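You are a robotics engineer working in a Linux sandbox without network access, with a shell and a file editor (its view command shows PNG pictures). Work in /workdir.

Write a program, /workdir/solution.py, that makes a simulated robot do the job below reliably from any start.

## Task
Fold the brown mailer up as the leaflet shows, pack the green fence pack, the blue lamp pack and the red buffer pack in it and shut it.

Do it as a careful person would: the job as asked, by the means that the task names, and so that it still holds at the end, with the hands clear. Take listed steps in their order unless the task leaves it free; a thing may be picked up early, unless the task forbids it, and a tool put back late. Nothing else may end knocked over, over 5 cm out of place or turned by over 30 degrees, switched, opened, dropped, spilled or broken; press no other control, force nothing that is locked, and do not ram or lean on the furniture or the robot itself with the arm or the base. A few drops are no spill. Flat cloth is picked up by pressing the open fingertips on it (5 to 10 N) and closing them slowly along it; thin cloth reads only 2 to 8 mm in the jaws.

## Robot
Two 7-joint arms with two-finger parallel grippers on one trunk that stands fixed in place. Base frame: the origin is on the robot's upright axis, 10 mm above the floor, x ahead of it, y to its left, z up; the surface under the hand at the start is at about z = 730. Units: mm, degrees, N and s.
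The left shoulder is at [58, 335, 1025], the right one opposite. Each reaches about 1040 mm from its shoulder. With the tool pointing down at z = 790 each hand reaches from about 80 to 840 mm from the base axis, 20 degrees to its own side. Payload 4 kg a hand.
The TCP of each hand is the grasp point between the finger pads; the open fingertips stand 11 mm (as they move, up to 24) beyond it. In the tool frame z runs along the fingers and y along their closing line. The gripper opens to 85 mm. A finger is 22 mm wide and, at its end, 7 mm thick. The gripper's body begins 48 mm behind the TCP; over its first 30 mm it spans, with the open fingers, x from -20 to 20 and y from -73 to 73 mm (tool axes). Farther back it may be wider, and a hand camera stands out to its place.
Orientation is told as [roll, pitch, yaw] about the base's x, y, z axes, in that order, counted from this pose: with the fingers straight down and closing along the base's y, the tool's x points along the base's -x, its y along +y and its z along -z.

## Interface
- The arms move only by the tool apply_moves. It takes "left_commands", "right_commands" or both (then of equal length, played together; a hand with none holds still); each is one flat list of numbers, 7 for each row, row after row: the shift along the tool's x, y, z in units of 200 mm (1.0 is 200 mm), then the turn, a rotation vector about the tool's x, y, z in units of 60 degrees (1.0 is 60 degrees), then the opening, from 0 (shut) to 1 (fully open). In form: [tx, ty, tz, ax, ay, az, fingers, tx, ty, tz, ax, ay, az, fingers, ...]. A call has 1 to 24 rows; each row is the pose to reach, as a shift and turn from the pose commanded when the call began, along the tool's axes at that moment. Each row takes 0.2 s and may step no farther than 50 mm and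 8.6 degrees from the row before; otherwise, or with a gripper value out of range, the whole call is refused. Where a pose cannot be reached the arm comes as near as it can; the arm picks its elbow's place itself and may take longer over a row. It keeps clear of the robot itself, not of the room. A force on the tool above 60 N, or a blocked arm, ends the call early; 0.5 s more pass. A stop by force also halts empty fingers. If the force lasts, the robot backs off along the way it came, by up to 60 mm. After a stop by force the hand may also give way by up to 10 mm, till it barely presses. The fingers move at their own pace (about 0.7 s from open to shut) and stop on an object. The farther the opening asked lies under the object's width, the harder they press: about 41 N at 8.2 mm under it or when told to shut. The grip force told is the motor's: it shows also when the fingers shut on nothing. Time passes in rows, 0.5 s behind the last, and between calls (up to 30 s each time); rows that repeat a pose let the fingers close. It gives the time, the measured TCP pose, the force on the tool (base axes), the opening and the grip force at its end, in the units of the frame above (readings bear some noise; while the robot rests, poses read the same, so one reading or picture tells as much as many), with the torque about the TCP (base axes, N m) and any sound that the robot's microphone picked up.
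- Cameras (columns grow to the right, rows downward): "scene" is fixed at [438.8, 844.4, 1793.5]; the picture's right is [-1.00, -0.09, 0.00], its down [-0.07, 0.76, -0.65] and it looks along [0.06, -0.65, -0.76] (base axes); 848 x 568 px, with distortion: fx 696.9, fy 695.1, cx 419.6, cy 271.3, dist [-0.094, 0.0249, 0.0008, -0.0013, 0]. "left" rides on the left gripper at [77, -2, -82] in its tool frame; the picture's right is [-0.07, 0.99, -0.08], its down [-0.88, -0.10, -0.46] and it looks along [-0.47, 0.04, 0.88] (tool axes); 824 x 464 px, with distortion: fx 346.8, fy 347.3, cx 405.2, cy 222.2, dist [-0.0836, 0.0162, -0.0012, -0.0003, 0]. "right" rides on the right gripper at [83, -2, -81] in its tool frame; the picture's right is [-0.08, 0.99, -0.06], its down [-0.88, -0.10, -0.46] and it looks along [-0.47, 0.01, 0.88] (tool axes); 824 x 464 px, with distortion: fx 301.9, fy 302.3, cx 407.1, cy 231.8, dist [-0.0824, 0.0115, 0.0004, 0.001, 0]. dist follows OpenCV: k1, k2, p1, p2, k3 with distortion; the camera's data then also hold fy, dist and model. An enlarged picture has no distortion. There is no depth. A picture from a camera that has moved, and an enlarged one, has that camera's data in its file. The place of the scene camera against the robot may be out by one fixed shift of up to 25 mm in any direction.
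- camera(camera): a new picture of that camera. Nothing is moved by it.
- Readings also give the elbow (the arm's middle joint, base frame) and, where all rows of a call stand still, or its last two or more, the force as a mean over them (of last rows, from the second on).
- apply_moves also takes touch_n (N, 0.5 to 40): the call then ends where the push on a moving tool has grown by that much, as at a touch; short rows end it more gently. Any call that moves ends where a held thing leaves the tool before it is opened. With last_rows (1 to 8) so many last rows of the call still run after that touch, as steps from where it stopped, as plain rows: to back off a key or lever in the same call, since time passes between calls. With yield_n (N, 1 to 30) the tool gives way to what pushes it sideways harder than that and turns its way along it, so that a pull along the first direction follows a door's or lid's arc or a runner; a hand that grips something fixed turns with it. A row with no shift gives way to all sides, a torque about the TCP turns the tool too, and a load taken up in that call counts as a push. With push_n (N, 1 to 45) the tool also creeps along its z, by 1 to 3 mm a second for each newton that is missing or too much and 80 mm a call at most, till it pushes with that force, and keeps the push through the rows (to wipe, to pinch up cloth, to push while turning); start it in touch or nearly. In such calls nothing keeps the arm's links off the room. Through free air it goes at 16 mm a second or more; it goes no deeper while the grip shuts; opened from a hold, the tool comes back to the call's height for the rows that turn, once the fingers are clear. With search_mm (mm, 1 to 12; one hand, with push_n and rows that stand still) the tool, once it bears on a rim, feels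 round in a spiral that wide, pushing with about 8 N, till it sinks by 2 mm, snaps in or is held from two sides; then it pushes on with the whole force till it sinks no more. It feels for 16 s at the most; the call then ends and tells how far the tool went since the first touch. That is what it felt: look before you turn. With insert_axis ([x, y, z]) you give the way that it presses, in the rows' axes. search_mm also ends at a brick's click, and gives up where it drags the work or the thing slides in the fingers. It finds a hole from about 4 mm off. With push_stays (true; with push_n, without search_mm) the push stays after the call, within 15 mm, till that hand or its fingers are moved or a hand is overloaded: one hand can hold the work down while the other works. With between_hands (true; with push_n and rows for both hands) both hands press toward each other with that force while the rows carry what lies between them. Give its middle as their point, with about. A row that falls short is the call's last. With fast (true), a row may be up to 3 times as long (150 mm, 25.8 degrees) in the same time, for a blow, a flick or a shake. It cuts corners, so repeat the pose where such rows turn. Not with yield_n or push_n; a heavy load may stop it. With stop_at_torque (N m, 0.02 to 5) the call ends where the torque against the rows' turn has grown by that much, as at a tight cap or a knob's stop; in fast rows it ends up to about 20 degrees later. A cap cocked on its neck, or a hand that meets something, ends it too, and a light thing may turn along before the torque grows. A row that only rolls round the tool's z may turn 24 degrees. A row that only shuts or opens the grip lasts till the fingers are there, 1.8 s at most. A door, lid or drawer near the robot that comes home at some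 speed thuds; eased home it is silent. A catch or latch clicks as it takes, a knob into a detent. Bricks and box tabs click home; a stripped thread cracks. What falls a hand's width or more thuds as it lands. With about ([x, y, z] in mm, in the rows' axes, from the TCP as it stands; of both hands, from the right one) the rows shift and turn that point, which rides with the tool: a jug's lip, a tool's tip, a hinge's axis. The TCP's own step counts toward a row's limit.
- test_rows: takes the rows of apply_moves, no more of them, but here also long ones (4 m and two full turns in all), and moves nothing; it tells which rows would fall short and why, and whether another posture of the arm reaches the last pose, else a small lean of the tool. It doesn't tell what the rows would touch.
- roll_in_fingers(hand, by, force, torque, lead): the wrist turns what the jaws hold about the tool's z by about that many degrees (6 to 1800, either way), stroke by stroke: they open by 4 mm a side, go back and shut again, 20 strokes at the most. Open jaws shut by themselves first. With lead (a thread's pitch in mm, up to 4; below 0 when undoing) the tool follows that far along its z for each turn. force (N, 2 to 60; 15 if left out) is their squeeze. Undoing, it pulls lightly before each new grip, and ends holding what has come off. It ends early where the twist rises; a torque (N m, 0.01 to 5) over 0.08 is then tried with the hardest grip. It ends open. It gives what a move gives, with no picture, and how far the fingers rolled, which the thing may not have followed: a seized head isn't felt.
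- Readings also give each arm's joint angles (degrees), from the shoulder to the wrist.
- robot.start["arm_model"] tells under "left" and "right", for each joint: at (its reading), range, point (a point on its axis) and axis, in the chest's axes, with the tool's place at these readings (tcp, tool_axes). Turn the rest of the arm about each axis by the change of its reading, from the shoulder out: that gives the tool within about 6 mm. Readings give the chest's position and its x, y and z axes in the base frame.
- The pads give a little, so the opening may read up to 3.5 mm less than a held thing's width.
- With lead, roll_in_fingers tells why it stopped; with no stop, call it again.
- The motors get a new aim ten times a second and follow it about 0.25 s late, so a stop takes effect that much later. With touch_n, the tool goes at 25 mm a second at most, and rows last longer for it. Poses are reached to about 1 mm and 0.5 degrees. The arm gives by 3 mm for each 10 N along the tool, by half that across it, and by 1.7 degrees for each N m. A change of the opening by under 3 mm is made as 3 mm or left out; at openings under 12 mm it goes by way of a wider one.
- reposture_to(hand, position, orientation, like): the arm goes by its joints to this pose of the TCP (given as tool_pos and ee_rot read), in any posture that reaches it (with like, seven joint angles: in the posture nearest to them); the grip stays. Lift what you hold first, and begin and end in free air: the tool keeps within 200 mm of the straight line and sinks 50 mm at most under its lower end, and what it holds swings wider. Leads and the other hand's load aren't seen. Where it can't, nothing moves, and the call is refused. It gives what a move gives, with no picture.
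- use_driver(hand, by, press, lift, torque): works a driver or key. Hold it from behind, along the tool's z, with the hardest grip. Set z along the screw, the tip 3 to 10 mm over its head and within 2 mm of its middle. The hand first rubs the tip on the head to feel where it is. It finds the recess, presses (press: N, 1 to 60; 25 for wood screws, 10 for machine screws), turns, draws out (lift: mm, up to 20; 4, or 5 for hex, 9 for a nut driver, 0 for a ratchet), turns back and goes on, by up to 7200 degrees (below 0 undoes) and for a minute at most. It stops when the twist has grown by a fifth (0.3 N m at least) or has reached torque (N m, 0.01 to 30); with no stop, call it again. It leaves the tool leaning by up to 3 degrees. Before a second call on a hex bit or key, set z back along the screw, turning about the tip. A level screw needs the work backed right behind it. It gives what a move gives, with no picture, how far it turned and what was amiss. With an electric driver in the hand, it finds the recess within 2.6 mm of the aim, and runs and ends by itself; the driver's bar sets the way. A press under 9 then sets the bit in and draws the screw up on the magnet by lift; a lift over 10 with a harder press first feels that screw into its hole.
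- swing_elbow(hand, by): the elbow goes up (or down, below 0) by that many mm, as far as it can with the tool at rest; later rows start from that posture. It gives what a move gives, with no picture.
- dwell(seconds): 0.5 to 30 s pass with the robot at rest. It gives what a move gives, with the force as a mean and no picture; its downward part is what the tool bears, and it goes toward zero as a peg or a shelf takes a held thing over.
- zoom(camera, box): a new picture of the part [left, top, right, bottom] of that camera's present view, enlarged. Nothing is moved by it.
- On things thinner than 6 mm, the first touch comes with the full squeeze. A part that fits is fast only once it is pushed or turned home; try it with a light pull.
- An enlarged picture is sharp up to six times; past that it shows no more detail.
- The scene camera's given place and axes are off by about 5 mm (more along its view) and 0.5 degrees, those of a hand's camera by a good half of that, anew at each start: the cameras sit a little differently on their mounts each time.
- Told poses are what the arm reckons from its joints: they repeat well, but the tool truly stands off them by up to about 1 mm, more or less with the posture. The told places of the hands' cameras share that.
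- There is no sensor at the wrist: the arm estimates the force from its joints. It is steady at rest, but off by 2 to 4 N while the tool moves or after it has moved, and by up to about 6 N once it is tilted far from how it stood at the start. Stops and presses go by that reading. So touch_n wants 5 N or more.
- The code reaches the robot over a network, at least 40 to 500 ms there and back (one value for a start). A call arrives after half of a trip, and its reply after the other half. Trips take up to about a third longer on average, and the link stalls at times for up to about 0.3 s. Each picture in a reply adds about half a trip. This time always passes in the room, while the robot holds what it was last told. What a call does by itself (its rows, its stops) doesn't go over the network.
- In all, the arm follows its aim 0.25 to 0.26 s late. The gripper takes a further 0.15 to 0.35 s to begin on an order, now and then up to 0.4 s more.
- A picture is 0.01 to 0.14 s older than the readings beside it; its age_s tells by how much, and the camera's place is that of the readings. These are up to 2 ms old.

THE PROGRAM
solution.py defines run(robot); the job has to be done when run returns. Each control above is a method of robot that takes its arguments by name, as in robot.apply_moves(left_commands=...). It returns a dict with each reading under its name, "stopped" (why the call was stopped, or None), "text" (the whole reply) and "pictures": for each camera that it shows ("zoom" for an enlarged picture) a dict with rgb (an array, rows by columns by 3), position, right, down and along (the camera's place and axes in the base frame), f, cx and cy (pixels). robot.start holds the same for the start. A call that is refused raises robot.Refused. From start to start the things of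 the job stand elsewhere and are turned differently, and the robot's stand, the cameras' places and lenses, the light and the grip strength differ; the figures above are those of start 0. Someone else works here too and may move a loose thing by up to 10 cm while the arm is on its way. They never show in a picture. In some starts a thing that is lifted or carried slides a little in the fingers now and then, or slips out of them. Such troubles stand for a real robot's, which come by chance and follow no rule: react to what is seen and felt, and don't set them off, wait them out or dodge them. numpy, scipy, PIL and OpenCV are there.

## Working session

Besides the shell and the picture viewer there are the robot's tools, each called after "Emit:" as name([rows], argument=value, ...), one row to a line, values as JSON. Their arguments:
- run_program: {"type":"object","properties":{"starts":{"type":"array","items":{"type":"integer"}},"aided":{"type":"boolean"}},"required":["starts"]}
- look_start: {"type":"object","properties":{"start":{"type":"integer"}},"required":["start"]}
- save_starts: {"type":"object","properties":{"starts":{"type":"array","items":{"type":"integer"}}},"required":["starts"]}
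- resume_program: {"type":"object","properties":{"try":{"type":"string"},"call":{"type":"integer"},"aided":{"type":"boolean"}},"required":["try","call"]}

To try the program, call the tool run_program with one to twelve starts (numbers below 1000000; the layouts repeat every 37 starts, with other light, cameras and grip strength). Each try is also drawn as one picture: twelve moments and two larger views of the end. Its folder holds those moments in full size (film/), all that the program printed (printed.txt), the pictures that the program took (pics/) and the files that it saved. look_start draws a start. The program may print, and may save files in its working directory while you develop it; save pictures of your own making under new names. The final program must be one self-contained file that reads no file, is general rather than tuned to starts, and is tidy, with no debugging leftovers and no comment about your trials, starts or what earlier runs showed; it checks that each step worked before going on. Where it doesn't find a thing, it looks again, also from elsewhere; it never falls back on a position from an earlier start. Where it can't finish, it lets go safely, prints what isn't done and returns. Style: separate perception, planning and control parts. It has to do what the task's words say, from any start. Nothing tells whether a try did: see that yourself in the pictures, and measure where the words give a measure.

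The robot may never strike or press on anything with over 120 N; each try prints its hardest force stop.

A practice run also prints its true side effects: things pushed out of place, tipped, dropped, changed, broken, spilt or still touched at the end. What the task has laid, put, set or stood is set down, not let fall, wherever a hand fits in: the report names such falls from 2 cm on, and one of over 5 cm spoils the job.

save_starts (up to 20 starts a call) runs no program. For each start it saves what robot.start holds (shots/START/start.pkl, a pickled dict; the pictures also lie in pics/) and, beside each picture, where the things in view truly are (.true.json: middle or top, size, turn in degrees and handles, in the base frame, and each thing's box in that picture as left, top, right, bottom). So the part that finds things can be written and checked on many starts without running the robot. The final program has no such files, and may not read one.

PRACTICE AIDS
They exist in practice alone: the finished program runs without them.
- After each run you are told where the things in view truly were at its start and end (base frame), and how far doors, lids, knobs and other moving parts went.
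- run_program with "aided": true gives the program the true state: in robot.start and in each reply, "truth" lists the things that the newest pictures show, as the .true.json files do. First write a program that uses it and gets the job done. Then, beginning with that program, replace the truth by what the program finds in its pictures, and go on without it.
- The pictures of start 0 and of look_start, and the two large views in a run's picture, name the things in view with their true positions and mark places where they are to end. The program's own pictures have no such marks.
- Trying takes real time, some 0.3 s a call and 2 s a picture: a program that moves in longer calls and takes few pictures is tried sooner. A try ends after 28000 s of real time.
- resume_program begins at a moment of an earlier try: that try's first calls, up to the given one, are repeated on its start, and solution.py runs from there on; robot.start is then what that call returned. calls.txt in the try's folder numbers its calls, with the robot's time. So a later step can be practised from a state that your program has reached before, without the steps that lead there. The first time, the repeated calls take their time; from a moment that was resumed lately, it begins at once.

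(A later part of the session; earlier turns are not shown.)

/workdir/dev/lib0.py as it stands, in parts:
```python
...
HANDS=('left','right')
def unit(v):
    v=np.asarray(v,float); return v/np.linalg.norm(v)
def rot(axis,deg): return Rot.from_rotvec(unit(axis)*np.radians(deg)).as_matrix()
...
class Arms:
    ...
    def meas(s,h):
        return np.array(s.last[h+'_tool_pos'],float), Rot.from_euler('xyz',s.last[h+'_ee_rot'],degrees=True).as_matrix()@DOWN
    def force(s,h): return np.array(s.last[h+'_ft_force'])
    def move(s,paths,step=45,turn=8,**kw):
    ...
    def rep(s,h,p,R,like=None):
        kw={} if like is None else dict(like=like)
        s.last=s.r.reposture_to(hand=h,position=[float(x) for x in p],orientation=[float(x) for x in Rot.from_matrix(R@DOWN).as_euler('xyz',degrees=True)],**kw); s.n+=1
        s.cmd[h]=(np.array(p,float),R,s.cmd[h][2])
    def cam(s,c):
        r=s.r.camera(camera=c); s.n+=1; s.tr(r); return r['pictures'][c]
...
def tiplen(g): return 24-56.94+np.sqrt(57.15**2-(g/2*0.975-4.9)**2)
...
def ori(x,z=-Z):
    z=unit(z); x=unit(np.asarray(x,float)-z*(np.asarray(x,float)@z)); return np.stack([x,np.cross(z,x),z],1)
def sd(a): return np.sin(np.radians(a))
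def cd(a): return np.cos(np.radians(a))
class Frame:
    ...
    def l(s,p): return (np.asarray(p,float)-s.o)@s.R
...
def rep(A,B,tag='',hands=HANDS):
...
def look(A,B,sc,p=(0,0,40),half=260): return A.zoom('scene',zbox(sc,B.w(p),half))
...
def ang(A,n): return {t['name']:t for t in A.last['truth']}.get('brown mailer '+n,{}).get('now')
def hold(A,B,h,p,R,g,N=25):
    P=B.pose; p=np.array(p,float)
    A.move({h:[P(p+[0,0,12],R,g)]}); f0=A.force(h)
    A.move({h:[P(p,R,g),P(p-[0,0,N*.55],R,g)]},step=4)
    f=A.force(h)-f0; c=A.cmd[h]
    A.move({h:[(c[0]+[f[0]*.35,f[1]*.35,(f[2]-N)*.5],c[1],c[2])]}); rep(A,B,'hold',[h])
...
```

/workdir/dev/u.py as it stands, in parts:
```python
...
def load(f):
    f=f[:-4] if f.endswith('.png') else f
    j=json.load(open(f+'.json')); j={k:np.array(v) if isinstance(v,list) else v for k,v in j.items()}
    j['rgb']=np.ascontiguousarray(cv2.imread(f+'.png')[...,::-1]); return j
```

Emit:
run_program(starts=[19], aided=true)

```text
start 19: the program ran to its end; ended at 58 s after 27 calls; force stops 0; side effects: none; picture: runs/016_start19/film.png
truly, at the start (base frame, mm): brown mailer middle [515.0, -13.0, 743.0], turned -103.0 degrees; green fence pack middle [534.0, -325.0, 749.0], turned 155.0 degrees; brown mailer inside top [519.0, -14.0, 744.0], turned -103.0 degrees; blue lamp pack middle [382.0, 306.0, 750.0], turned 89.0 degrees; red buffer pack middle [464.0, 337.0, 749.0], turned -88.0 degrees; brown mailer left inner wall middle [563.0, 195.0, 743.0], turned to 0.0 degrees (shut 90.0, open 0.0); brown mailer left front ear middle [448.0, 139.0, 743.0], turned to -0.0 degrees (shut 90.0, open 0.0); brown mailer left wall top middle [555.0, 160.0, 743.0], turned to 0.0 degrees (shut 90.0, open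 0.0); brown mailer left outer wall middle [546.0, 123.0, 743.0], turned to 0.0 degrees (shut 90.0, open 0.0); blue plug middle [546.0, 464.0, 748.0], turned 102.0 degrees; brown mailer right outer wall middle [484.0, -149.0, 743.0], turned to 0.0 degrees (shut 90.0, open 0.0); brown mailer right wall top middle [475.0, -185.0, 743.0], turned to 0.0 degrees (shut 90.0, open 0.0); brown mailer right front ear middle [388.0, -119.0, 743.0], turned to -0.0 degrees (shut 90.0, open 0.0); brown mailer right inner wall middle [467.0, -220.0, 743.0], turned to 0.0 degrees (shut 90.0, open 0.0); brown mailer left back ear middle [641.0, 94.0, 743.0], turned to 0.0 degrees (shut 90.0, open 0.0); yellow plug middle [578.0, 486.0, 748.0], turned 103.0 degrees
truly, at the end (base frame, mm): brown mailer middle [515.0, -13.0, 743.0], turned -103.0 degrees; green fence pack middle [534.0, -325.0, 749.0], turned 155.0 degrees; brown mailer inside top [519.0, -14.0, 744.0], turned -103.0 degrees; blue lamp pack middle [382.0, 306.0, 750.0], turned 89.0 degrees; red buffer pack middle [464.0, 337.0, 749.0], turned -88.0 degrees; brown mailer left outer wall middle [546.0, 123.0, 743.0], turned to 0.0 degrees (shut 90.0, open 0.0); brown mailer right outer wall middle [484.0, -149.0, 743.0], turned to 0.0 degrees (shut 90.0, open 0.0); brown mailer back wall middle [613.0, -35.0, 743.0], turned to -0.0 degrees (shut 90.0, open 0.0); brown mailer front wall middle [417.0, 10.0, 743.0], turned to 0.0 degrees (shut 90.0, open 0.0); brown mailer left wall top middle [555.0, 160.0, 743.0], turned to 0.0 degrees (shut 90.0, open 0.0); brown mailer right wall top middle [475.0, -185.0, 743.0], turned to 0.0 degrees (shut 90.0, open 0.0); brown mailer right back ear middle [582.0, -164.0, 743.0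], turned to 0.0 degrees (shut 90.0, open 0.0); brown mailer left back ear middle [641.0, 94.0, 743.0], turned to 0.0 degrees (shut 90.0, open 0.0); brown mailer left front ear middle [448.0, 139.0, 743.0], turned to -0.0 degrees (shut 90.0, open 0.0); brown mailer right front ear middle [388.0, -119.0, 743.0], turned to -0.0 degrees (shut 90.0, open 0.0); brown mailer left inner wall middle [563.0, 195.0, 743.0], turned to 0.0 degrees (shut 90.0, open 0.0)
truly, parts that move: brown mailer left inner wall turns from 90 (shut) to 0 (open) degrees: 0 at the start, 0 to 0 on the way, 0 at the end; brown mailer left front ear turns from 90 (shut) to 0 (open) degrees: -0 at the start, -0 to -0 on the way, -0 at the end; brown mailer left wall top turns from 90 (shut) to 0 (open) degrees: 0 at the start, 0 to 0 on the way, 0 at the end; brown mailer left outer wall turns from 90 (shut) to 0 (open) degrees: 0 at the start, 0 to 0 on the way, 0 at the end; brown mailer right outer wall turns from 90 (shut) to 0 (open) degrees: 0 at the start, 0 to 0 on the way, 0 at the end; brown mailer right wall top turns from 90 (shut) to 0 (open) degrees: 0 at the start, 0 to 0 on the way, 0 at the end; brown mailer right front ear turns from 90 (shut) to 0 (open) degrees: -0 at the start, -0 to -0 on the way, -0 at the end; brown mailer right inner wall turns from 90 (shut) to 0 (open) degrees: 0 at the start, 0 to 0 on the way, 0 at the end
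, 'shut_open': [90.0, 0.0]}, {'name': 'brown mailer left outer wall', 'centre': [546.0, 123.0, 743.0], 'moves': 'turns', 'axis': [0.97, -0.22, 0.0], 'pivot': [539.0, 90.0, 743.0], 'now': 0.0, 'shut_open': [90.0, 0.0]}, {'name': 'brown mailer left back ear', 'centre': [641.0, 94.0, 743.0], 'handles': [[644.0, 118.0, 743.0]], 'moves': 'turns', 'axis': [0.97, -0.22, 0.0], 'pivot': [637.0, 64.0, 743.0], 'now': 0.0, 'shut_open': [90.0, 0.0]}, {'name': 'brown mailer right inner wall', 'centre': [467.0, -220.0, 743.0], 'handles': [[461.0, -245.0, 743.0]], 'moves': 'turns', 'axis': [-0.97, 0.22, 0.0], 'pivot': [474.0, -188.0, 743.0], 'now': 0.0, 'shut_open': [90.0, 0.0]}, {'name': 'brown mailer lid', 'centre': [710.0, -58.0, 743.0], 'moves': 'turns', 'axis': [-0.22, -0.97, 0.0], 'pivot': [646.0, -43.0, 743.0], 'now': 0.0, 'shut_open': [90.0, 0.0]}, {'name': 'brown mailer left front ear', 'centre': [448.0, 139.0, 743.0], 'handles': [[456.0, 161.0, 743.0]], 'moves': 'turns', 'axis': [0.97, -0.22, 0.0], 'pivot': [439.0, 110.0, 743.0], 'now': -0.0, 'shut_open': [90.0, 0.0]}], 'pictures': {}}
4 : L[ 29.8 9.9 100. ] f[-3 -1 0] R[ 30. -110. 100.4] f[1 0 1] box[0 0 2]0/0
[] [10.5, 48.4, -28.7, 82.3, -4.0, 45.6, 76.6] [21.2, 36.9, -32.8, 97.5, 24.1, 52.9, 103.5] [-0.1, 0.0, -12.8]
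every row is in reach
10 : L[-50. 0. 100.] f[-2 0 1] R[50. -0.3 99.9] f[-1 0 0] box[0 0 2]0/0
[]
right hand would fall short: row 17, 18 (row 17: the arm would meet the other arm; short by 10.0 mm and 0.0 degrees; no clear posture reaches the last pose from here; it does with the tool turned by [
15 : L[-61.6 1.9 98.6] f[-17 0 -2] R[58. 1.9 98.6] f[17 2 2] box[0 0 2]0/0
[]
right hand would fall short: row 16, 17, 18 (row 16: the arm would meet the other arm; short by 5.0 mm and 0.0 degrees; no clear posture reaches the last pose from here; it does with the tool turned b
19 : L[-80.6 6.9 99. ] f[-47 -3 -7] R[82.9 0.7 99.9] f[47 4 4] box[0 0 2]0/0
[]
right hand would fall short: row 18 (row 18: the arm would meet the other arm; short by 10.0 mm and 0.0 degrees; no clear posture reaches the last pose from here; it does with the tool turned by [15.0
23 : L[-62.1 1.3 98.5] f[-16 -1 0] R[58. 1.8 98. ] f[16 0 0] box[0 0 2]0/0
[]
right hand would fall short: row 16, 17, 18 (row 16: the arm would meet the other arm; short by 5.0 mm and 0.0 degrees; no clear posture reaches the last pose from here; it does with the tool turned b
27 : L[-53.3 -0.1 99.6] f[-3 1 -2] R[51.7 0.8 99.8] f[5 3 0] box[0 0 2]0/0
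[]
```

```bash
cd /workdir && cat > dev/e.py <<'E'
def run(robot):
    A=Arms(robot); sc=robot.start['pictures']['scene']; B=Frame([515,-13,741.5],-103); L,W,H=211,134,67
    P=B.pose; R=ori(-V); u=30; ve=-W/2-H; RL=rot(V,-25)@ori(U)
    A.move({'right':[P([200,ve-20,150],R),P([u,ve-20,100],R)],'left':[P([-150,0,150],ori(U),85),P([-100,0,100],RL,85)]})
    A.move({'right':[P([u,ve-20,8],R)],'left':[P([u,10,40],RL,85)]}); A.cam('scene')
    hold(A,B,'left',[u,10,7],RL,85,35)
    for name,R,g,off in [('side',ori(-V),0,(-11,0,0)),('side4',rot(U,4)@ori(-V),0,(-11,0,0)),('side-6',rot(U,-6)@ori(-V),0,(-11,0,0)),('back',ori(-U),0,(0,7,0)),('back7',rot(U,7)@ori(-U),0,(0,7,0)),('inner12',rot(U,12)@ori(-U),30,(0,-15,0))]:
        off=np.array(off,float)
        if 'side' not in name: off*=np.sign(R[1,1])
        A.move({'right':[P([u,ve-25,30],R,g,off),P([u,ve-10,5],R,g,off)]}); f0=A.force('right')@B.R
        push=6; z0=-1.5+(1.5 if name[-1] in '472' else 0)
        A.move({'right':[P([u,ve+d,z0],R,g,off) for d in (-6,-3,0,3,push)]})
        F=lambda: f0-A.force('right')@B.R
        for k in range(2):
            push+=(12-F()[1])*.65; A.move({'right':[P([u,ve+push,z0],R,g,off)]},step=2)
        rep(A,B,f'{name} p{push:.1f}',['right']); s=''
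        for a,dp in ((4,0),(10,0),(16,0),(16,1),(16,2),(16,3),(16,4),(16,5),(16,6),(16,7)):
            A.move({'right':[P([u,-W/2-(H-push+dp)*cd(a),(H-push+dp)*sd(a)],R,g,off)]},step=2)
            p,RR=A.meas('right'); c=B.l(p+RR@(off+[0,0,tiplen(g)])); th=ang(A,'front wall'); f=F()
            s+=f" {th:.0f}:{(c[1]+W/2)*sd(th)+(c[2]-1.5)*cd(th):.1f}({f[1]*cd(th)-f[2]*sd(th):.1f},{f[1]*sd(th)+f[2]*cd(th):.1f})"
            if a>4 and th<3: break
        print('    ',s)
        A.move({'right':[P([u,ve-25,40],R,g,off)]})
        R0=ori(R[:,0]*[1,1,0]); A.move({'right':[P([u,ve-25,40],R0),P([u,ve+5,40],R0),P([u,ve+5,10],R0),P([u,ve+5,0],R0),P([u,ve+5,0],R0),P([u,ve+5,0],R0),P([u,ve+5,40],R0)]},step=15); print('     flat',ang(A,'front wall'))
E
dev/mk
```

```text
(no output)
```

Emit:
run_program(starts=[19], aided=true)

```text
start 19: the program ran to its end; ended at 103 s after 71 calls; force stops 0; side effects: parcel is still touched; picture: runs/017_start19/film.png
truly, at the start (base frame, mm): brown mailer middle [515.0, -13.0, 743.0], turned -103.0 degrees; green fence pack middle [534.0, -325.0, 749.0], turned 155.0 degrees; brown mailer inside top [519.0, -14.0, 744.0], turned -103.0 degrees; blue lamp pack middle [382.0, 306.0, 750.0], turned 89.0 degrees; red buffer pack middle [464.0, 337.0, 749.0], turned -88.0 degrees; brown mailer left inner wall middle [563.0, 195.0, 743.0], turned to 0.0 degrees (shut 90.0, open 0.0); brown mailer left front ear middle [448.0, 139.0, 743.0], turned to -0.0 degrees (shut 90.0, open 0.0); brown mailer left wall top middle [555.0, 160.0, 743.0], turned to 0.0 degrees (shut 90.0, open 0.0); brown mailer left outer wall middle [546.0, 123.0, 743.0], turned to 0.0 degrees (shut 90.0, open 0.0); blue plug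 middle [546.0, 464.0, 748.0], turned 102.0 degrees; brown mailer right outer wall middle [484.0, -149.0, 743.0], turned to 0.0 degrees (shut 90.0, open 0.0); brown mailer right wall top middle [475.0, -185.0, 743.0], turned to 0.0 degrees (shut 90.0, open 0.0); brown mailer right front ear middle [388.0, -119.0, 743.0], turned to -0.0 degrees (shut 90.0, open 0.0); brown mailer right inner wall middle [467.0, -220.0, 743.0], turned to 0.0 degrees (shut 90.0, open 0.0); brown mailer left back ear middle [641.0, 94.0, 743.0], turned to 0.0 degrees (shut 90.0, open 0.0); yellow plug middle [578.0, 486.0, 748.0], turned 103.0 degrees
truly, at the end (base frame, mm): brown mailer middle [523.0, -15.0, 743.0], turned -103.0 degrees; green fence pack middle [534.0, -325.0, 749.0], turned 155.0 degrees; brown mailer inside top [527.0, -16.0, 744.0], turned -103.0 degrees; blue lamp pack middle [382.0, 306.0, 750.0], turned 89.0 degrees; red buffer pack middle [464.0, 337.0, 749.0], turned -88.0 degrees; brown mailer front wall middle [425.0, 7.0, 743.0], turned to 0.0 degrees (shut 90.0, open 0.0); brown mailer back wall middle [621.0, -37.0, 743.0], turned to 0.0 degrees (shut 90.0, open 0.0); brown mailer right outer wall middle [492.0, -151.0, 743.0], turned to 0.0 degrees (shut 90.0, open 0.0); brown mailer right front ear middle [397.0, -122.0, 743.0], turned to 0.0 degrees (shut 90.0, open 0.0); brown mailer right back ear middle [591.0, -165.0, 743.0], turned to 0.0 degrees (shut 90.0, open 0.0); brown mailer right wall top middle [484.0, -187.0, 743.0], turned to -0.0 degrees (shut 90.0, open 0.0); brown mailer left outer wall middle [553.0, 122.0, 743.0], turned to 0.1 degrees (shut 90.0, open 0.0); brown mailer left front ear middle [455.0, 136.0, 743.0], turned to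 0.0 degrees (shut 90.0, open 0.0); brown mailer left back ear middle [649.0, 93.0, 743.0], turned to 0.0 degrees (shut 90.0, open 0.0); brown mailer right inner wall middle [476.0, -223.0, 743.0], turned to -0.0 degrees (shut 90.0, open 0.0); brown mailer lid middle [718.0, -58.0, 743.0], turned to -0.0 degrees (shut 90.0, open 0.0)
truly, parts that move: brown mailer left inner wall turns from 90 (shut) to 0 (open) degrees: 0 at the start, 0 to 0 on the way, 0 at the end; brown mailer left front ear turns from 90 (shut) to 0 (open) degrees: -0 at the start, -0 to -0 on the way, 0 at the end; brown mailer left wall top turns from 90 (shut) to 0 (open) degrees: 0 at the start, 0 to 0 on the way, 0 at the end; brown mailer left outer wall turns from 90 (shut) to 0 (open) degrees: 0 at the start, 0 to 0.1 on the way, 0.1 at the end; brown mailer right outer wall turns from 90 (shut) to 0 (open) degrees: 0 at the start, 0 to 0 on the way, 0 at the end; brown mailer right wall top turns from 90 (shut) to 0 (open) degrees: 0 at the start, 0 to 0 on the way, -0 at the end; brown mailer right front ear turns from 90 (shut) to 0 (open) degrees: -0 at the start, -0 to -0 on the way, 0 at the end; brown mailer right inner wall turns from 90 (shut) to 0 (open) degrees: 0 at the start, 0 to 0 on the way, -0 at the end
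6 hold: L[30.1 11.2 6.3] f[-3 -5 32] box[0 0 2]0/0
10 side p9.9: R[ 29.2 -141.9 -0.2] f[ 2 -9 5] box[-1 4 2]0/0
      3:-1.5(7.0,-0.4) 8:-1.3(8.8,2.6) 0:14.5(-2.2,0.1)
     flat 0.0
19 side4 p11.8: R[ 29.4 -141.1 0.2] f[ 1 -11 4] box[0 4 2]0/0
      1:-0.6(8.0,0.8) 6:-0.1(9.7,4.1) 9:1.6(9.8,3.5) 0:13.7(-0.3,0.6)
     flat 0.0
29 side-6 p13.1: R[ 30. -139.6 0.8] f[ 2 -11 7] box[0 6 2]0/0
      1:-1.7(10.5,2.0) 6:-1.1(10.8,2.2) 10:-0.5(9.2,5.7) 11:-0.2(8.0,5.0) 0:13.6(0.9,1.8)
     flat 0.0
40 back p15.6: R[ 29.6 -132.4 -0.4] f[ 2 -10 6] box[-1 7 2]0/0
      2:-1.5(10.4,1.1) 6:-1.0(9.3,2.3) 10:-0.4(10.0,3.5) 11:-0.1(11.0,4.3) 11:-0.2(10.0,4.4) 11:-0.2(8.7,4.3) 12:0.6(6.7,5.1) 0:14.4(-0.3,1.0)
     flat 0.0
54 back7 p19.0: R[ 28.4 -124.1 2.9] f[ 1 -3 8] box[-1 7 2]0/0
      -0:2.2(0.4,-1.1) 0:6.9(-1.2,0.8)
     flat 0.0
62 inner12 p15.5: R[ 29.5 -111. 3.9] f[ 1 -10 4] box[-1 7 2]0/0
      2:-0.1(10.6,2.2) 5:0.2(9.8,3.0) 9:1.2(9.8,3.9) 9:1.3(8.7,3.9) 10:1.4(6.6,4.1) 10:1.5(5.7,3.9) 0:13.7(-0.5,1.9)
     flat 0.0
```

```bash
cd /workdir
cat >> dev/lib0.py <<'E'
def scoop(A,B,h,E,n,cam,d,name,F=7,lift=8,roll=28,g=40,tilt=10):
    """E edge point (on table), n inward, cam camera dir (along edge), d direction of the end that dips"""
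    P=B.pose; E=np.array(E,float); e=np.cross(n,Z); d=np.array(d,float)
    def O(t,r,y): return rot(np.cross(d,n),y)@rot(np.cross(Z,d),r)@rot(e,t)@ori(cam)
    R0=ori(cam); off=R0.T@(-n*g/2-d*8); R=O(tilt,0,-4); z0=7*sd(tilt)
    A.move({h:[P(E-n*12+Z*40,R,g,off),P(E-n*9+Z*6,R,g,off)]}); f0=A.force(h)@B.R
    Fo=lambda: f0-A.force(h)@B.R
    push=4; A.move({h:[P(E+n*k+Z*(z0-1.5),R,g,off) for k in (-7,-4,-2,0,2,push)]})
    push+=(F-Fo()@n)*.6; A.move({h:[P(E+n*push+Z*(z0-1.5),R,g,off)]},step=2)
    def say(t): print('  ',t,ang(A,name),Fo(),B.l(A.meas(h)[0]+A.meas(h)[1]@(off+[0,0,tiplen(g)]))-E)
    say(f'push {push:.1f}')
    C=E+n*push+Z*(z0+lift)
    A.move({h:[P(C,R,g,off)]},step=2); say('lift')
    A.move({h:[P(C,O(tilt,roll,-4),g,off)]},turn=4,step=4); say('roll')
    A.move({h:[P(C+n*k,O(tilt+15*k,roll,-4+24*k),g,off) for k in np.linspace(.2,1,5)]},turn=5); say('under')
    return C+n,O,off,say
E
cat > dev/e.py <<'E'
def run(robot):
    A=Arms(robot); sc=robot.start['pictures']['scene']; B=Frame([515,-13,741.5],-103); L,W,H=211,134,67
    P=B.pose; R=ori(-U); u=50; ve=-W/2-H; RL=rot(U,-12)@ori(V)
    A.move({'right':[P([200,ve-20,150],R,40),P([u,ve-20,100],R,40)],'left':[P([-150,0,150],ori(U),85),P([-100,0,100],RL,85)]})
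    A.move({'left':[P([0,10,40],RL,85)]}); A.cam('scene')
    hold(A,B,'left',[0,10,5],RL,85,30)
    C,O,off,say=scoop(A,B,'right',[u,ve,0],V,-U,U,'front wall',lift=10)
    look(A,B,sc,[u,ve,10],70); A.cam('right'); A.cam('scene')
    r=np.hypot(C[1]+W/2,C[2]-1.5)+1
    for a0,a1 in ((12,20),(24,36),(40,52),(56,68)):
        A.move({'right':[P([u,-W/2-r*cd(a),1.5+r*sd(a)],O(25,28,20),40,off) for a in range(a0,a1+1,4)]}); say(a1)
    rep(A,B); look(A,B,sc,[u,ve,30],150); A.cam('scene')
    A.move({'right':[P([u,-W/2-r*cd(a),1.5+r*sd(a)],O(25,28,20),40,off) for a,r in ((55,r),(45,r+5),(42,r+15),(45,r+40))]}); rep(A,B,'rel')
E
dev/mk
```

```text
(no output)
```

Emit:
run_program(starts=[19], aided=true)

```text
start 19: the program ran to its end; ended at 32 s after 23 calls; force stops 0; side effects: parcel is still touched; picture: runs/018_start19/film.png
truly, at the start (base frame, mm): brown mailer middle [515.0, -13.0, 743.0], turned -103.0 degrees; green fence pack middle [534.0, -325.0, 749.0], turned 155.0 degrees; brown mailer inside top [519.0, -14.0, 744.0], turned -103.0 degrees; blue lamp pack middle [382.0, 306.0, 750.0], turned 89.0 degrees; red buffer pack middle [464.0, 337.0, 749.0], turned -88.0 degrees; brown mailer left inner wall middle [563.0, 195.0, 743.0], turned to 0.0 degrees (shut 90.0, open 0.0); brown mailer left front ear middle [448.0, 139.0, 743.0], turned to -0.0 degrees (shut 90.0, open 0.0); brown mailer left wall top middle [555.0, 160.0, 743.0], turned to 0.0 degrees (shut 90.0, open 0.0); brown mailer left outer wall middle [546.0, 123.0, 743.0], turned to 0.0 degrees (shut 90.0, open 0.0); blue plug middle [546.0, 464.0, 748.0], turned 102.0 degrees; brown mailer right outer wall middle [484.0, -149.0, 743.0], turned to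 0.0 degrees (shut 90.0, open 0.0); brown mailer right wall top middle [475.0, -185.0, 743.0], turned to 0.0 degrees (shut 90.0, open 0.0); brown mailer right front ear middle [388.0, -119.0, 743.0], turned to -0.0 degrees (shut 90.0, open 0.0); brown mailer right inner wall middle [467.0, -220.0, 743.0], turned to 0.0 degrees (shut 90.0, open 0.0); brown mailer left back ear middle [641.0, 94.0, 743.0], turned to 0.0 degrees (shut 90.0, open 0.0); yellow plug middle [578.0, 486.0, 748.0], turned 103.0 degrees
truly, at the end (base frame, mm): brown mailer middle [516.0, -13.0, 743.0], turned -103.0 degrees; green fence pack middle [534.0, -325.0, 749.0], turned 155.0 degrees; brown mailer inside top [521.0, -14.0, 744.0], turned -103.0 degrees; blue lamp pack middle [382.0, 306.0, 750.0], turned 89.0 degrees; red buffer pack middle [464.0, 337.0, 749.0], turned -88.0 degrees; brown mailer back wall middle [615.0, -36.0, 743.0], turned to 0.0 degrees (shut 90.0, open 0.0); brown mailer front wall middle [418.0, 9.0, 743.0], turned to 0.0 degrees (shut 90.0, open 0.0); brown mailer right front ear middle [390.0, -120.0, 743.0], turned to 0.0 degrees (shut 90.0, open 0.0); brown mailer right outer wall middle [485.0, -150.0, 743.0], turned to 0.0 degrees (shut 90.0, open 0.0); brown mailer left outer wall middle [547.0, 123.0, 743.0], turned to 0.0 degrees (shut 90.0, open 0.0); brown mailer right back ear middle [584.0, -164.0, 743.0], turned to 0.0 degrees (shut 90.0, open 0.0); brown mailer left back ear middle [642.0, 94.0, 743.0], turned to 0.0 degrees (shut 90.0, open 0.0); brown mailer left front ear middle [449.0, 138.0, 743.0], turned to 0.0 degrees (shut 90.0, open 0.0); brown mailer right wall top middle [477.0, -186.0, 743.0], turned to -0.0 degrees (shut 90.0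, open 0.0); brown mailer left wall top middle [555.0, 159.0, 743.0], turned to 0.0 degrees (shut 90.0, open 0.0); brown mailer lid middle [711.0, -58.0, 743.0], turned to -0.0 degrees (shut 90.0, open 0.0)
truly, parts that move: brown mailer left inner wall turns from 90 (shut) to 0 (open) degrees: 0 at the start, 0 to 0 on the way, 0 at the end; brown mailer left front ear turns from 90 (shut) to 0 (open) degrees: -0 at the start, -0 to -0 on the way, 0 at the end; brown mailer left wall top turns from 90 (shut) to 0 (open) degrees: 0 at the start, 0 to 0 on the way, 0 at the end; brown mailer left outer wall turns from 90 (shut) to 0 (open) degrees: 0 at the start, 0 to 0 on the way, 0 at the end; brown mailer right outer wall turns from 90 (shut) to 0 (open) degrees: 0 at the start, 0 to 0 on the way, 0 at the end; brown mailer right wall top turns from 90 (shut) to 0 (open) degrees: 0 at the start, 0 to 0 on the way, -0 at the end; brown mailer right front ear turns from 90 (shut) to 0 (open) degrees: -0 at the start, -0 to -0 on the way, 0 at the end; brown mailer right inner wall turns from 90 (shut) to 0 (open) degrees: 0 at the start, 0 to 0 on the way, -0 at the end
7 hold: L[ 0.1 10.6 3.9] f[-1 -7 28] box[0 0 2]0/0
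   push 5.1 -0.0 [ 0.   4.8 -2.4] [0.  2.1 1. ]
   lift 0.7 [ 0.4 -0.1 -0.2] [-0.5  4.7 12.1]
   roll 0.0 [ 1.1  2.5 -1.5] [-0.1  3.9 11.1]
   under -0.0 [ 1.  -0.2 -5.3] [-0.7  6.7 13.5]
   20 0.0 [2.  0.4 0.7] [-0.2  8.3 22.9]
   36 0.0 [-0.1 -0.3 -0.7] [-0.  16.1 38.9]
   52 0.0 [ 0.3 -0.8 -1.5] [-0.1 28.1 50.9]
   68 0.0 [ 0.4 -0.4 -2. ] [-0.3 43.2 59.6]
20 : L[ 0.3 11.8 4. ] f[-2 -6 26] R[ 53.8 -70. 63.3] f[0 1 2] box[0 1 2]0/0
23 rel: L[ 0.3 11.8 4. ] f[-2 -6 26] R[ 54.2 -119.6 77.7] f[-2 1 1] box[0 1 2]0/0
```

```bash
cd /workdir && cat > dev/kin.py <<'E'
import numpy as np, pickle
from lib0 import *
def rod(a,t):
    K=np.array([[0,-a[2],a[1]],[a[2],0,-a[0]],[-a[1],a[0],0]]); return np.eye(3)+np.sin(t)*K+(1-np.cos(t))*K@K
class Kin:
    def __init__(s,start,h):
        m=start['arm_model'][h]; C=np.array(start['chest axes']).T; o=np.array(start['chest position'])
        s.q0=np.radians(m['at']); s.lim=np.radians(m['range']); s.P=np.array(m['point'])@C.T+o; s.A=np.array([unit(a) for a in m['axis']])@C.T; s.tcp=C@m['tcp']+o; s.R=C@np.array(m['tool_axes']).T
    def fk(s,q):
        R=np.eye(3); t=np.zeros(3); P=[];A=[]
        for p,a,d in zip(s.P,s.A,q-s.q0):
            P.append(R@p+t); A.append(R@a); Q=rod(a,d); t=t+R@(p-Q@p); R=R@Q
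        P=np.array(P);A=np.array(A); x=R@s.tcp+t
        return x,R@s.R,np.vstack([np.cross(A,x-P).T,A.T]),P
E
cat > tmp/c.py <<'E'
import sys; sys.path.insert(0,'dev')
from kin import *; import glob
np.set_printoptions(precision=3)
st=pickle.load(open('shots/19/start.pkl','rb')); K={h:Kin(st,h) for h in HANDS}
X=[];Y=[];seen=set(); free=[]
for f in glob.glob('runs/01[3678]*/log.txt'):
    for l in open(f):
        h,pc,Rc,pm,Rm,F,T,q=[np.array(x) for x in eval(l)]; h=str(h)
        k=(h,*np.round(pm*1),*np.round(pc))
        if k in seen: continue
        seen.add(k); d=pm-pc
        if np.linalg.norm(d)>40: continue
        x,R,J,_=K[h].fk(np.radians(q)); J[:3]/=1000; w=np.r_[F,T]
        if np.linalg.norm(d)<2: free.append([*(Rm.T@d),*F,*T,*(J.T@w)]); continue
        dr=Rot.from_matrix(Rm@Rc.T).as_rotvec()
        cols=[J[:,i]*(J[:,i]@w) for i in range(7)]+[np.r_[F-Rm[:,2]*(Rm[:,2]@F),0,0,0],np.r_[Rm[:,2]*(Rm[:,2]@F),0,0,0],np.r_[0,0,0,T]]
        S=np.array([1,1,1,.1,.1,.1]); X.append(np.array(cols).T*S[:,None]); Y.append(np.r_[d/1000,dr]*S)
X=np.vstack(X);Y=np.hstack(Y)
from scipy.optimize import nnls
for n in (10,7):
    c,r=nnls(X[:,:n],Y); print(len(Y)//6,c*1000,(Y-X[:,:n]@c).reshape(-1,6).std(0)*1000,Y.reshape(-1,6).std(0)*1000)
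print(np.std(free,0))
E
python3 tmp/c.py
```

```text
69 [ 1.063  1.048  0.609  1.156  0.     0.438  0.     0.328  0.309 20.983] [2.443 1.181 5.193 0.521 1.194 0.302] [4.978 6.249 9.393 1.965 1.466 0.487]
69 [ 1.901  2.046  0.937  0.572  0.327  5.1   40.575] [2.422 1.363 5.384 2.518 1.245 0.499] [4.978 6.249 9.393 1.965 1.466 0.487]
[0.383 0.458 0.455 1.085 1.175 1.172 0.171 0.153 0.068 0.477 0.546 0.416 0.496 0.19  0.196 0.064]
```

```bash
cd /workdir && cat >> tmp/c.py <<'E'
X2=np.stack([X[:,:4].sum(1),X[:,4:7].sum(1),X[:,7],X[:,8],X[:,9]],1)
for XX in (X,X2):
    w=np.ones(len(Y))
    for it in range(12):
        c,r=nnls(XX*w[:,None],Y*w); e=np.linalg.norm((Y-XX@c).reshape(-1,6),axis=1)*1000; w=np.repeat(1/(1+(e/1.5)**2),6)
    print(c*1000,np.percentile(e,[25,50,75,90]))
E
python3 tmp/c.py | tail -2
```

```text
[ 1.22   1.035  1.262  1.424  0.686  1.318  2.257  0.147  0.309 14.543] [ 0.814  1.219  1.837 11.557]
[ 1.183  1.41   0.149  0.279 13.293] [ 0.87   1.279  1.862 12.064]
```

```bash
cd /workdir
tail -n +3 dev/kin.py >> dev/lib0.py && cat >> dev/lib0.py <<'E'
import pickle
def give(A,B,h,F,N=None):
    """box-frame command offset that makes the fingertips exert F (box frame); with N only the part along N is F's size"""
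    if not hasattr(A,'K'):
        st=A.r.start if 'arm_model' in A.r.start else START; A.K={k:Kin(st,k) for k in HANDS}
    x,R,J,_=A.K[h].fk(np.radians(A.last[h+'_joint angles'])); z=R[:,2]; Jt=J[:3]+np.cross(J[3:].T,z*20).T
    C=Jt@Jt.T*1.17e-6+.155*np.eye(3)+.145*np.outer(z,z)
    return B.R.T@C@B.R@np.array(F,float)
def hold(A,B,h,p,R,g,N=25):
    P=B.pose; p=np.array(p,float)
    A.move({h:[P(p+[0,0,12],R,g)]}); d=give(A,B,h,-N*Z)
    A.move({h:[P(p,R,g),P(p+d,R,g)]},step=4); rep(A,B,'hold',[h])
E
python3 - <<'E'
import pickle,numpy as np
st=pickle.load(open('/workdir/shots/19/start.pkl','rb'))
s=open('/workdir/dev/lib0.py').read()
s+='START='+repr({k:(np.array(st[k]).tolist() if k!='arm_model' else st[k]) for k in ('arm_model','chest axes','chest position')})+'\n'
a=s.index('def scoop'); b=s.index('def rod')
s=s[:a]+s[b:]+'''def scoop(A,B,h,E,n,cam,d,name,F=11,lift=8,Ft=2,roll=28,g=50,tilt=7):
    P=B.pose; E=np.array(E,float); e=np.cross(n,Z); d=np.array(d,float)
    def O(t,r,y): return rot(np.cross(d,n),y)@rot(np.cross(Z,d),r)@rot(e,t)@ori(cam)
    R0=ori(cam); off=R0.T@(-n*g/2-d*7); R=O(tilt,0,-2); z0=7*sd(tilt)
    A.move({h:[P(E-n*12+Z*40,R,g,off),P(E-n*9+Z*6,R,g,off)]}); f0=A.force(h)@B.R
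    Fo=lambda: f0-A.force(h)@B.R
    G=lambda f: give(A,B,h,f)
    def at(): return B.l(A.meas(h)[0]+A.meas(h)[1]@(off+[0,0,tiplen(g)]))
    def say(t): print('  ',t,[ang(A,k) for k in name.split(',')],Fo(),at()-E)
    dn=G(-3*Z)
    A.move({h:[P(E+n*k+Z*z0+dn,R,g,off) for k in (-7,-4,-2,0)]+[P(E+Z*z0+dn+G(n*F),R,g,off)]},step=3); say('push')
    C=at(); A.move({h:[P(C+G(n*F),R,g,off)]},step=2); say('push2')
    C=at()+Z*lift
    A.move({h:[P(C+G(n*F+Z*Ft),R,g,off)]},step=2); say('lift')
    A.move({h:[P(C+G(n*F+Z*Ft),O(tilt+5,roll,-2),g,off)]},turn=4,step=4); say('roll')
    A.move({h:[P(C+G(n*F+Z*Ft),O(tilt+5+13*k,roll,-2+22*k),g,off) for k in np.linspace(.2,1,5)]},turn=5); say('under')
    return at,O,off,say,G
'''
open('/workdir/dev/lib0.py','w').write(s)
s=open('/workdir/dev/e.py').read()
s=s.replace("C,O,off,say=","at,O,off,say,G=").replace(",40,off",",50,off").replace("r=np.hypot(C[1]+W/2,C[2]-1.5)+1","C=at(); r=np.hypot(C[1]+W/2-1,C[2]-1.5)")
s=s.replace("P([u,-W/2-r*cd(a),1.5+r*sd(a)],O(25,28,20),50,off) for a in","P([u,1-W/2-r*cd(a),1.5+r*sd(a)]+G(rot(U,-a)@[0,7,6]),O(25,28,20),50,off) for a in")
open('/workdir/dev/e.py','w').write(s)
E
dev/mk
```

```text
(no output)
```

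Emit:
run_program(starts=[19], aided=true)

```text
start 19: the program ran to its end; ended at 31 s after 22 calls; force stops 0; side effects: parcel is still touched; picture: runs/019_start19/film.png
truly, at the start (base frame, mm): brown mailer middle [515.0, -13.0, 743.0], turned -103.0 degrees; green fence pack middle [534.0, -325.0, 749.0], turned 155.0 degrees; brown mailer inside top [519.0, -14.0, 744.0], turned -103.0 degrees; blue lamp pack middle [382.0, 306.0, 750.0], turned 89.0 degrees; red buffer pack middle [464.0, 337.0, 749.0], turned -88.0 degrees; brown mailer left inner wall middle [563.0, 195.0, 743.0], turned to 0.0 degrees (shut 90.0, open 0.0); brown mailer left front ear middle [448.0, 139.0, 743.0], turned to -0.0 degrees (shut 90.0, open 0.0); brown mailer left wall top middle [555.0, 160.0, 743.0], turned to 0.0 degrees (shut 90.0, open 0.0); brown mailer left outer wall middle [546.0, 123.0, 743.0], turned to 0.0 degrees (shut 90.0, open 0.0); blue plug middle [546.0, 464.0, 748.0], turned 102.0 degrees; brown mailer right outer wall middle [484.0, -149.0, 743.0], turned to 0.0 degrees (shut 90.0, open 0.0); brown mailer right wall top middle [475.0, -185.0, 743.0], turned to 0.0 degrees (shut 90.0, open 0.0); brown mailer right front ear middle [388.0, -119.0, 743.0], turned to -0.0 degrees (shut 90.0, open 0.0); brown mailer right inner wall middle [467.0, -220.0, 743.0], turned to 0.0 degrees (shut 90.0, open 0.0); brown mailer left back ear middle [641.0, 94.0, 743.0], turned to 0.0 degrees (shut 90.0, open 0.0); yellow plug middle [578.0, 486.0, 748.0], turned 103.0 degrees
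truly, at the end (base frame, mm): brown mailer middle [515.0, -13.0, 743.0], turned -103.0 degrees; green fence pack middle [534.0, -325.0, 749.0], turned 155.0 degrees; brown mailer inside top [519.0, -14.0, 744.0], turned -103.0 degrees; blue lamp pack middle [382.0, 306.0, 750.0], turned 89.0 degrees; red buffer pack middle [464.0, 337.0, 749.0], turned -88.0 degrees; brown mailer back wall middle [613.0, -35.0, 743.0], turned to 0.0 degrees (shut 90.0, open 0.0); brown mailer front wall middle [417.0, 10.0, 743.0], turned to 0.0 degrees (shut 90.0, open 0.0); brown mailer right front ear middle [389.0, -119.0, 743.0], turned to 0.0 degrees (shut 90.0, open 0.0); brown mailer left outer wall middle [546.0, 123.0, 743.0], turned to 0.0 degrees (shut 90.0, open 0.0); brown mailer right outer wall middle [484.0, -149.0, 743.0], turned to 0.0 degrees (shut 90.0, open 0.0); brown mailer left back ear middle [641.0, 94.0, 743.0], turned to 0.0 degrees (shut 90.0, open 0.0); brown mailer right back ear middle [582.0, -164.0, 743.0], turned to 0.0 degrees (shut 90.0, open 0.0); brown mailer left front ear middle [448.0, 138.0, 743.0], turned to -0.0 degrees (shut 90.0, open 0.0); brown mailer left wall top middle [554.0, 160.0, 743.0], turned to -0.0 degrees (shut 90.0, open 0.0); brown mailer right wall top middle [476.0, -185.0, 743.0], turned to -0.0 degrees (shut 90.0, open 0.0); brown mailer lid middle [710.0, -57.0, 743.0], turned to -0.0 degrees (shut 90.0, open 0.0)
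truly, parts that move: brown mailer left inner wall turns from 90 (shut) to 0 (open) degrees: 0 at the start, 0 to 0 on the way, 0 at the end; brown mailer left front ear turns from 90 (shut) to 0 (open) degrees: -0 at the start, -0 to -0 on the way, -0 at the end; brown mailer left wall top turns from 90 (shut) to 0 (open) degrees: 0 at the start, 0 to 0 on the way, -0 at the end; brown mailer left outer wall turns from 90 (shut) to 0 (open) degrees: 0 at the start, 0 to 0 on the way, 0 at the end; brown mailer right outer wall turns from 90 (shut) to 0 (open) degrees: 0 at the start, 0 to 0 on the way, 0 at the end; brown mailer right wall top turns from 90 (shut) to 0 (open) degrees: 0 at the start, 0 to 0 on the way, -0 at the end; brown mailer right front ear turns from 90 (shut) to 0 (open) degrees: -0 at the start, -0 to -0 on the way, 0 at the end; brown mailer right inner wall turns from 90 (shut) to 0 (open) degrees: 0 at the start, 0 to 0 on the way, -0 at the end
6 hold: L[-0.5 9.7 3.8] f[ 1 0 30] box[0 0 2]0/0
   push [0.0] [1.1 7.  1.3] [0.6 0.8 0.1]
   push2 [0.5] [1.2 9.  1.8] [0.8 1.1 1. ]
   lift [9.7] [-1.7  7.8  2. ] [ 0.9  2.5 12.1]
   roll [0.0] [ 0.2 -2.3 -0.6] [ 0.5  8.6 14.1]
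   under [0.0] [-0.2 -2.9  1. ] [ 0.4 10.  14.1]
   20 [0.0] [-0.6 -1.2  0. ] [ 0. 20. 25.]
   36 [0.0] [ 0.  -1.5 -0.5] [-0.  27.4 38.4]
   52 [0.0] [-1.  -2.3 -1.1] [ 0.4 38.4 49. ]
   68 [0.0] [ 0.4 -2.   0.1] [ 1.2 52.2 55.4]
19 : L[-0.8 9.9 3.7] f[ 0 0 30] R[ 54. -56.7 61.6] f[0 2 0] box[0 0 2]0/0
22 rel: L[-0.8 9.8 3.7] f[ 0 0 30] R[ 52.7 -112.7 77.9] f[-1 2 2] box[0 0 2]0/0
```

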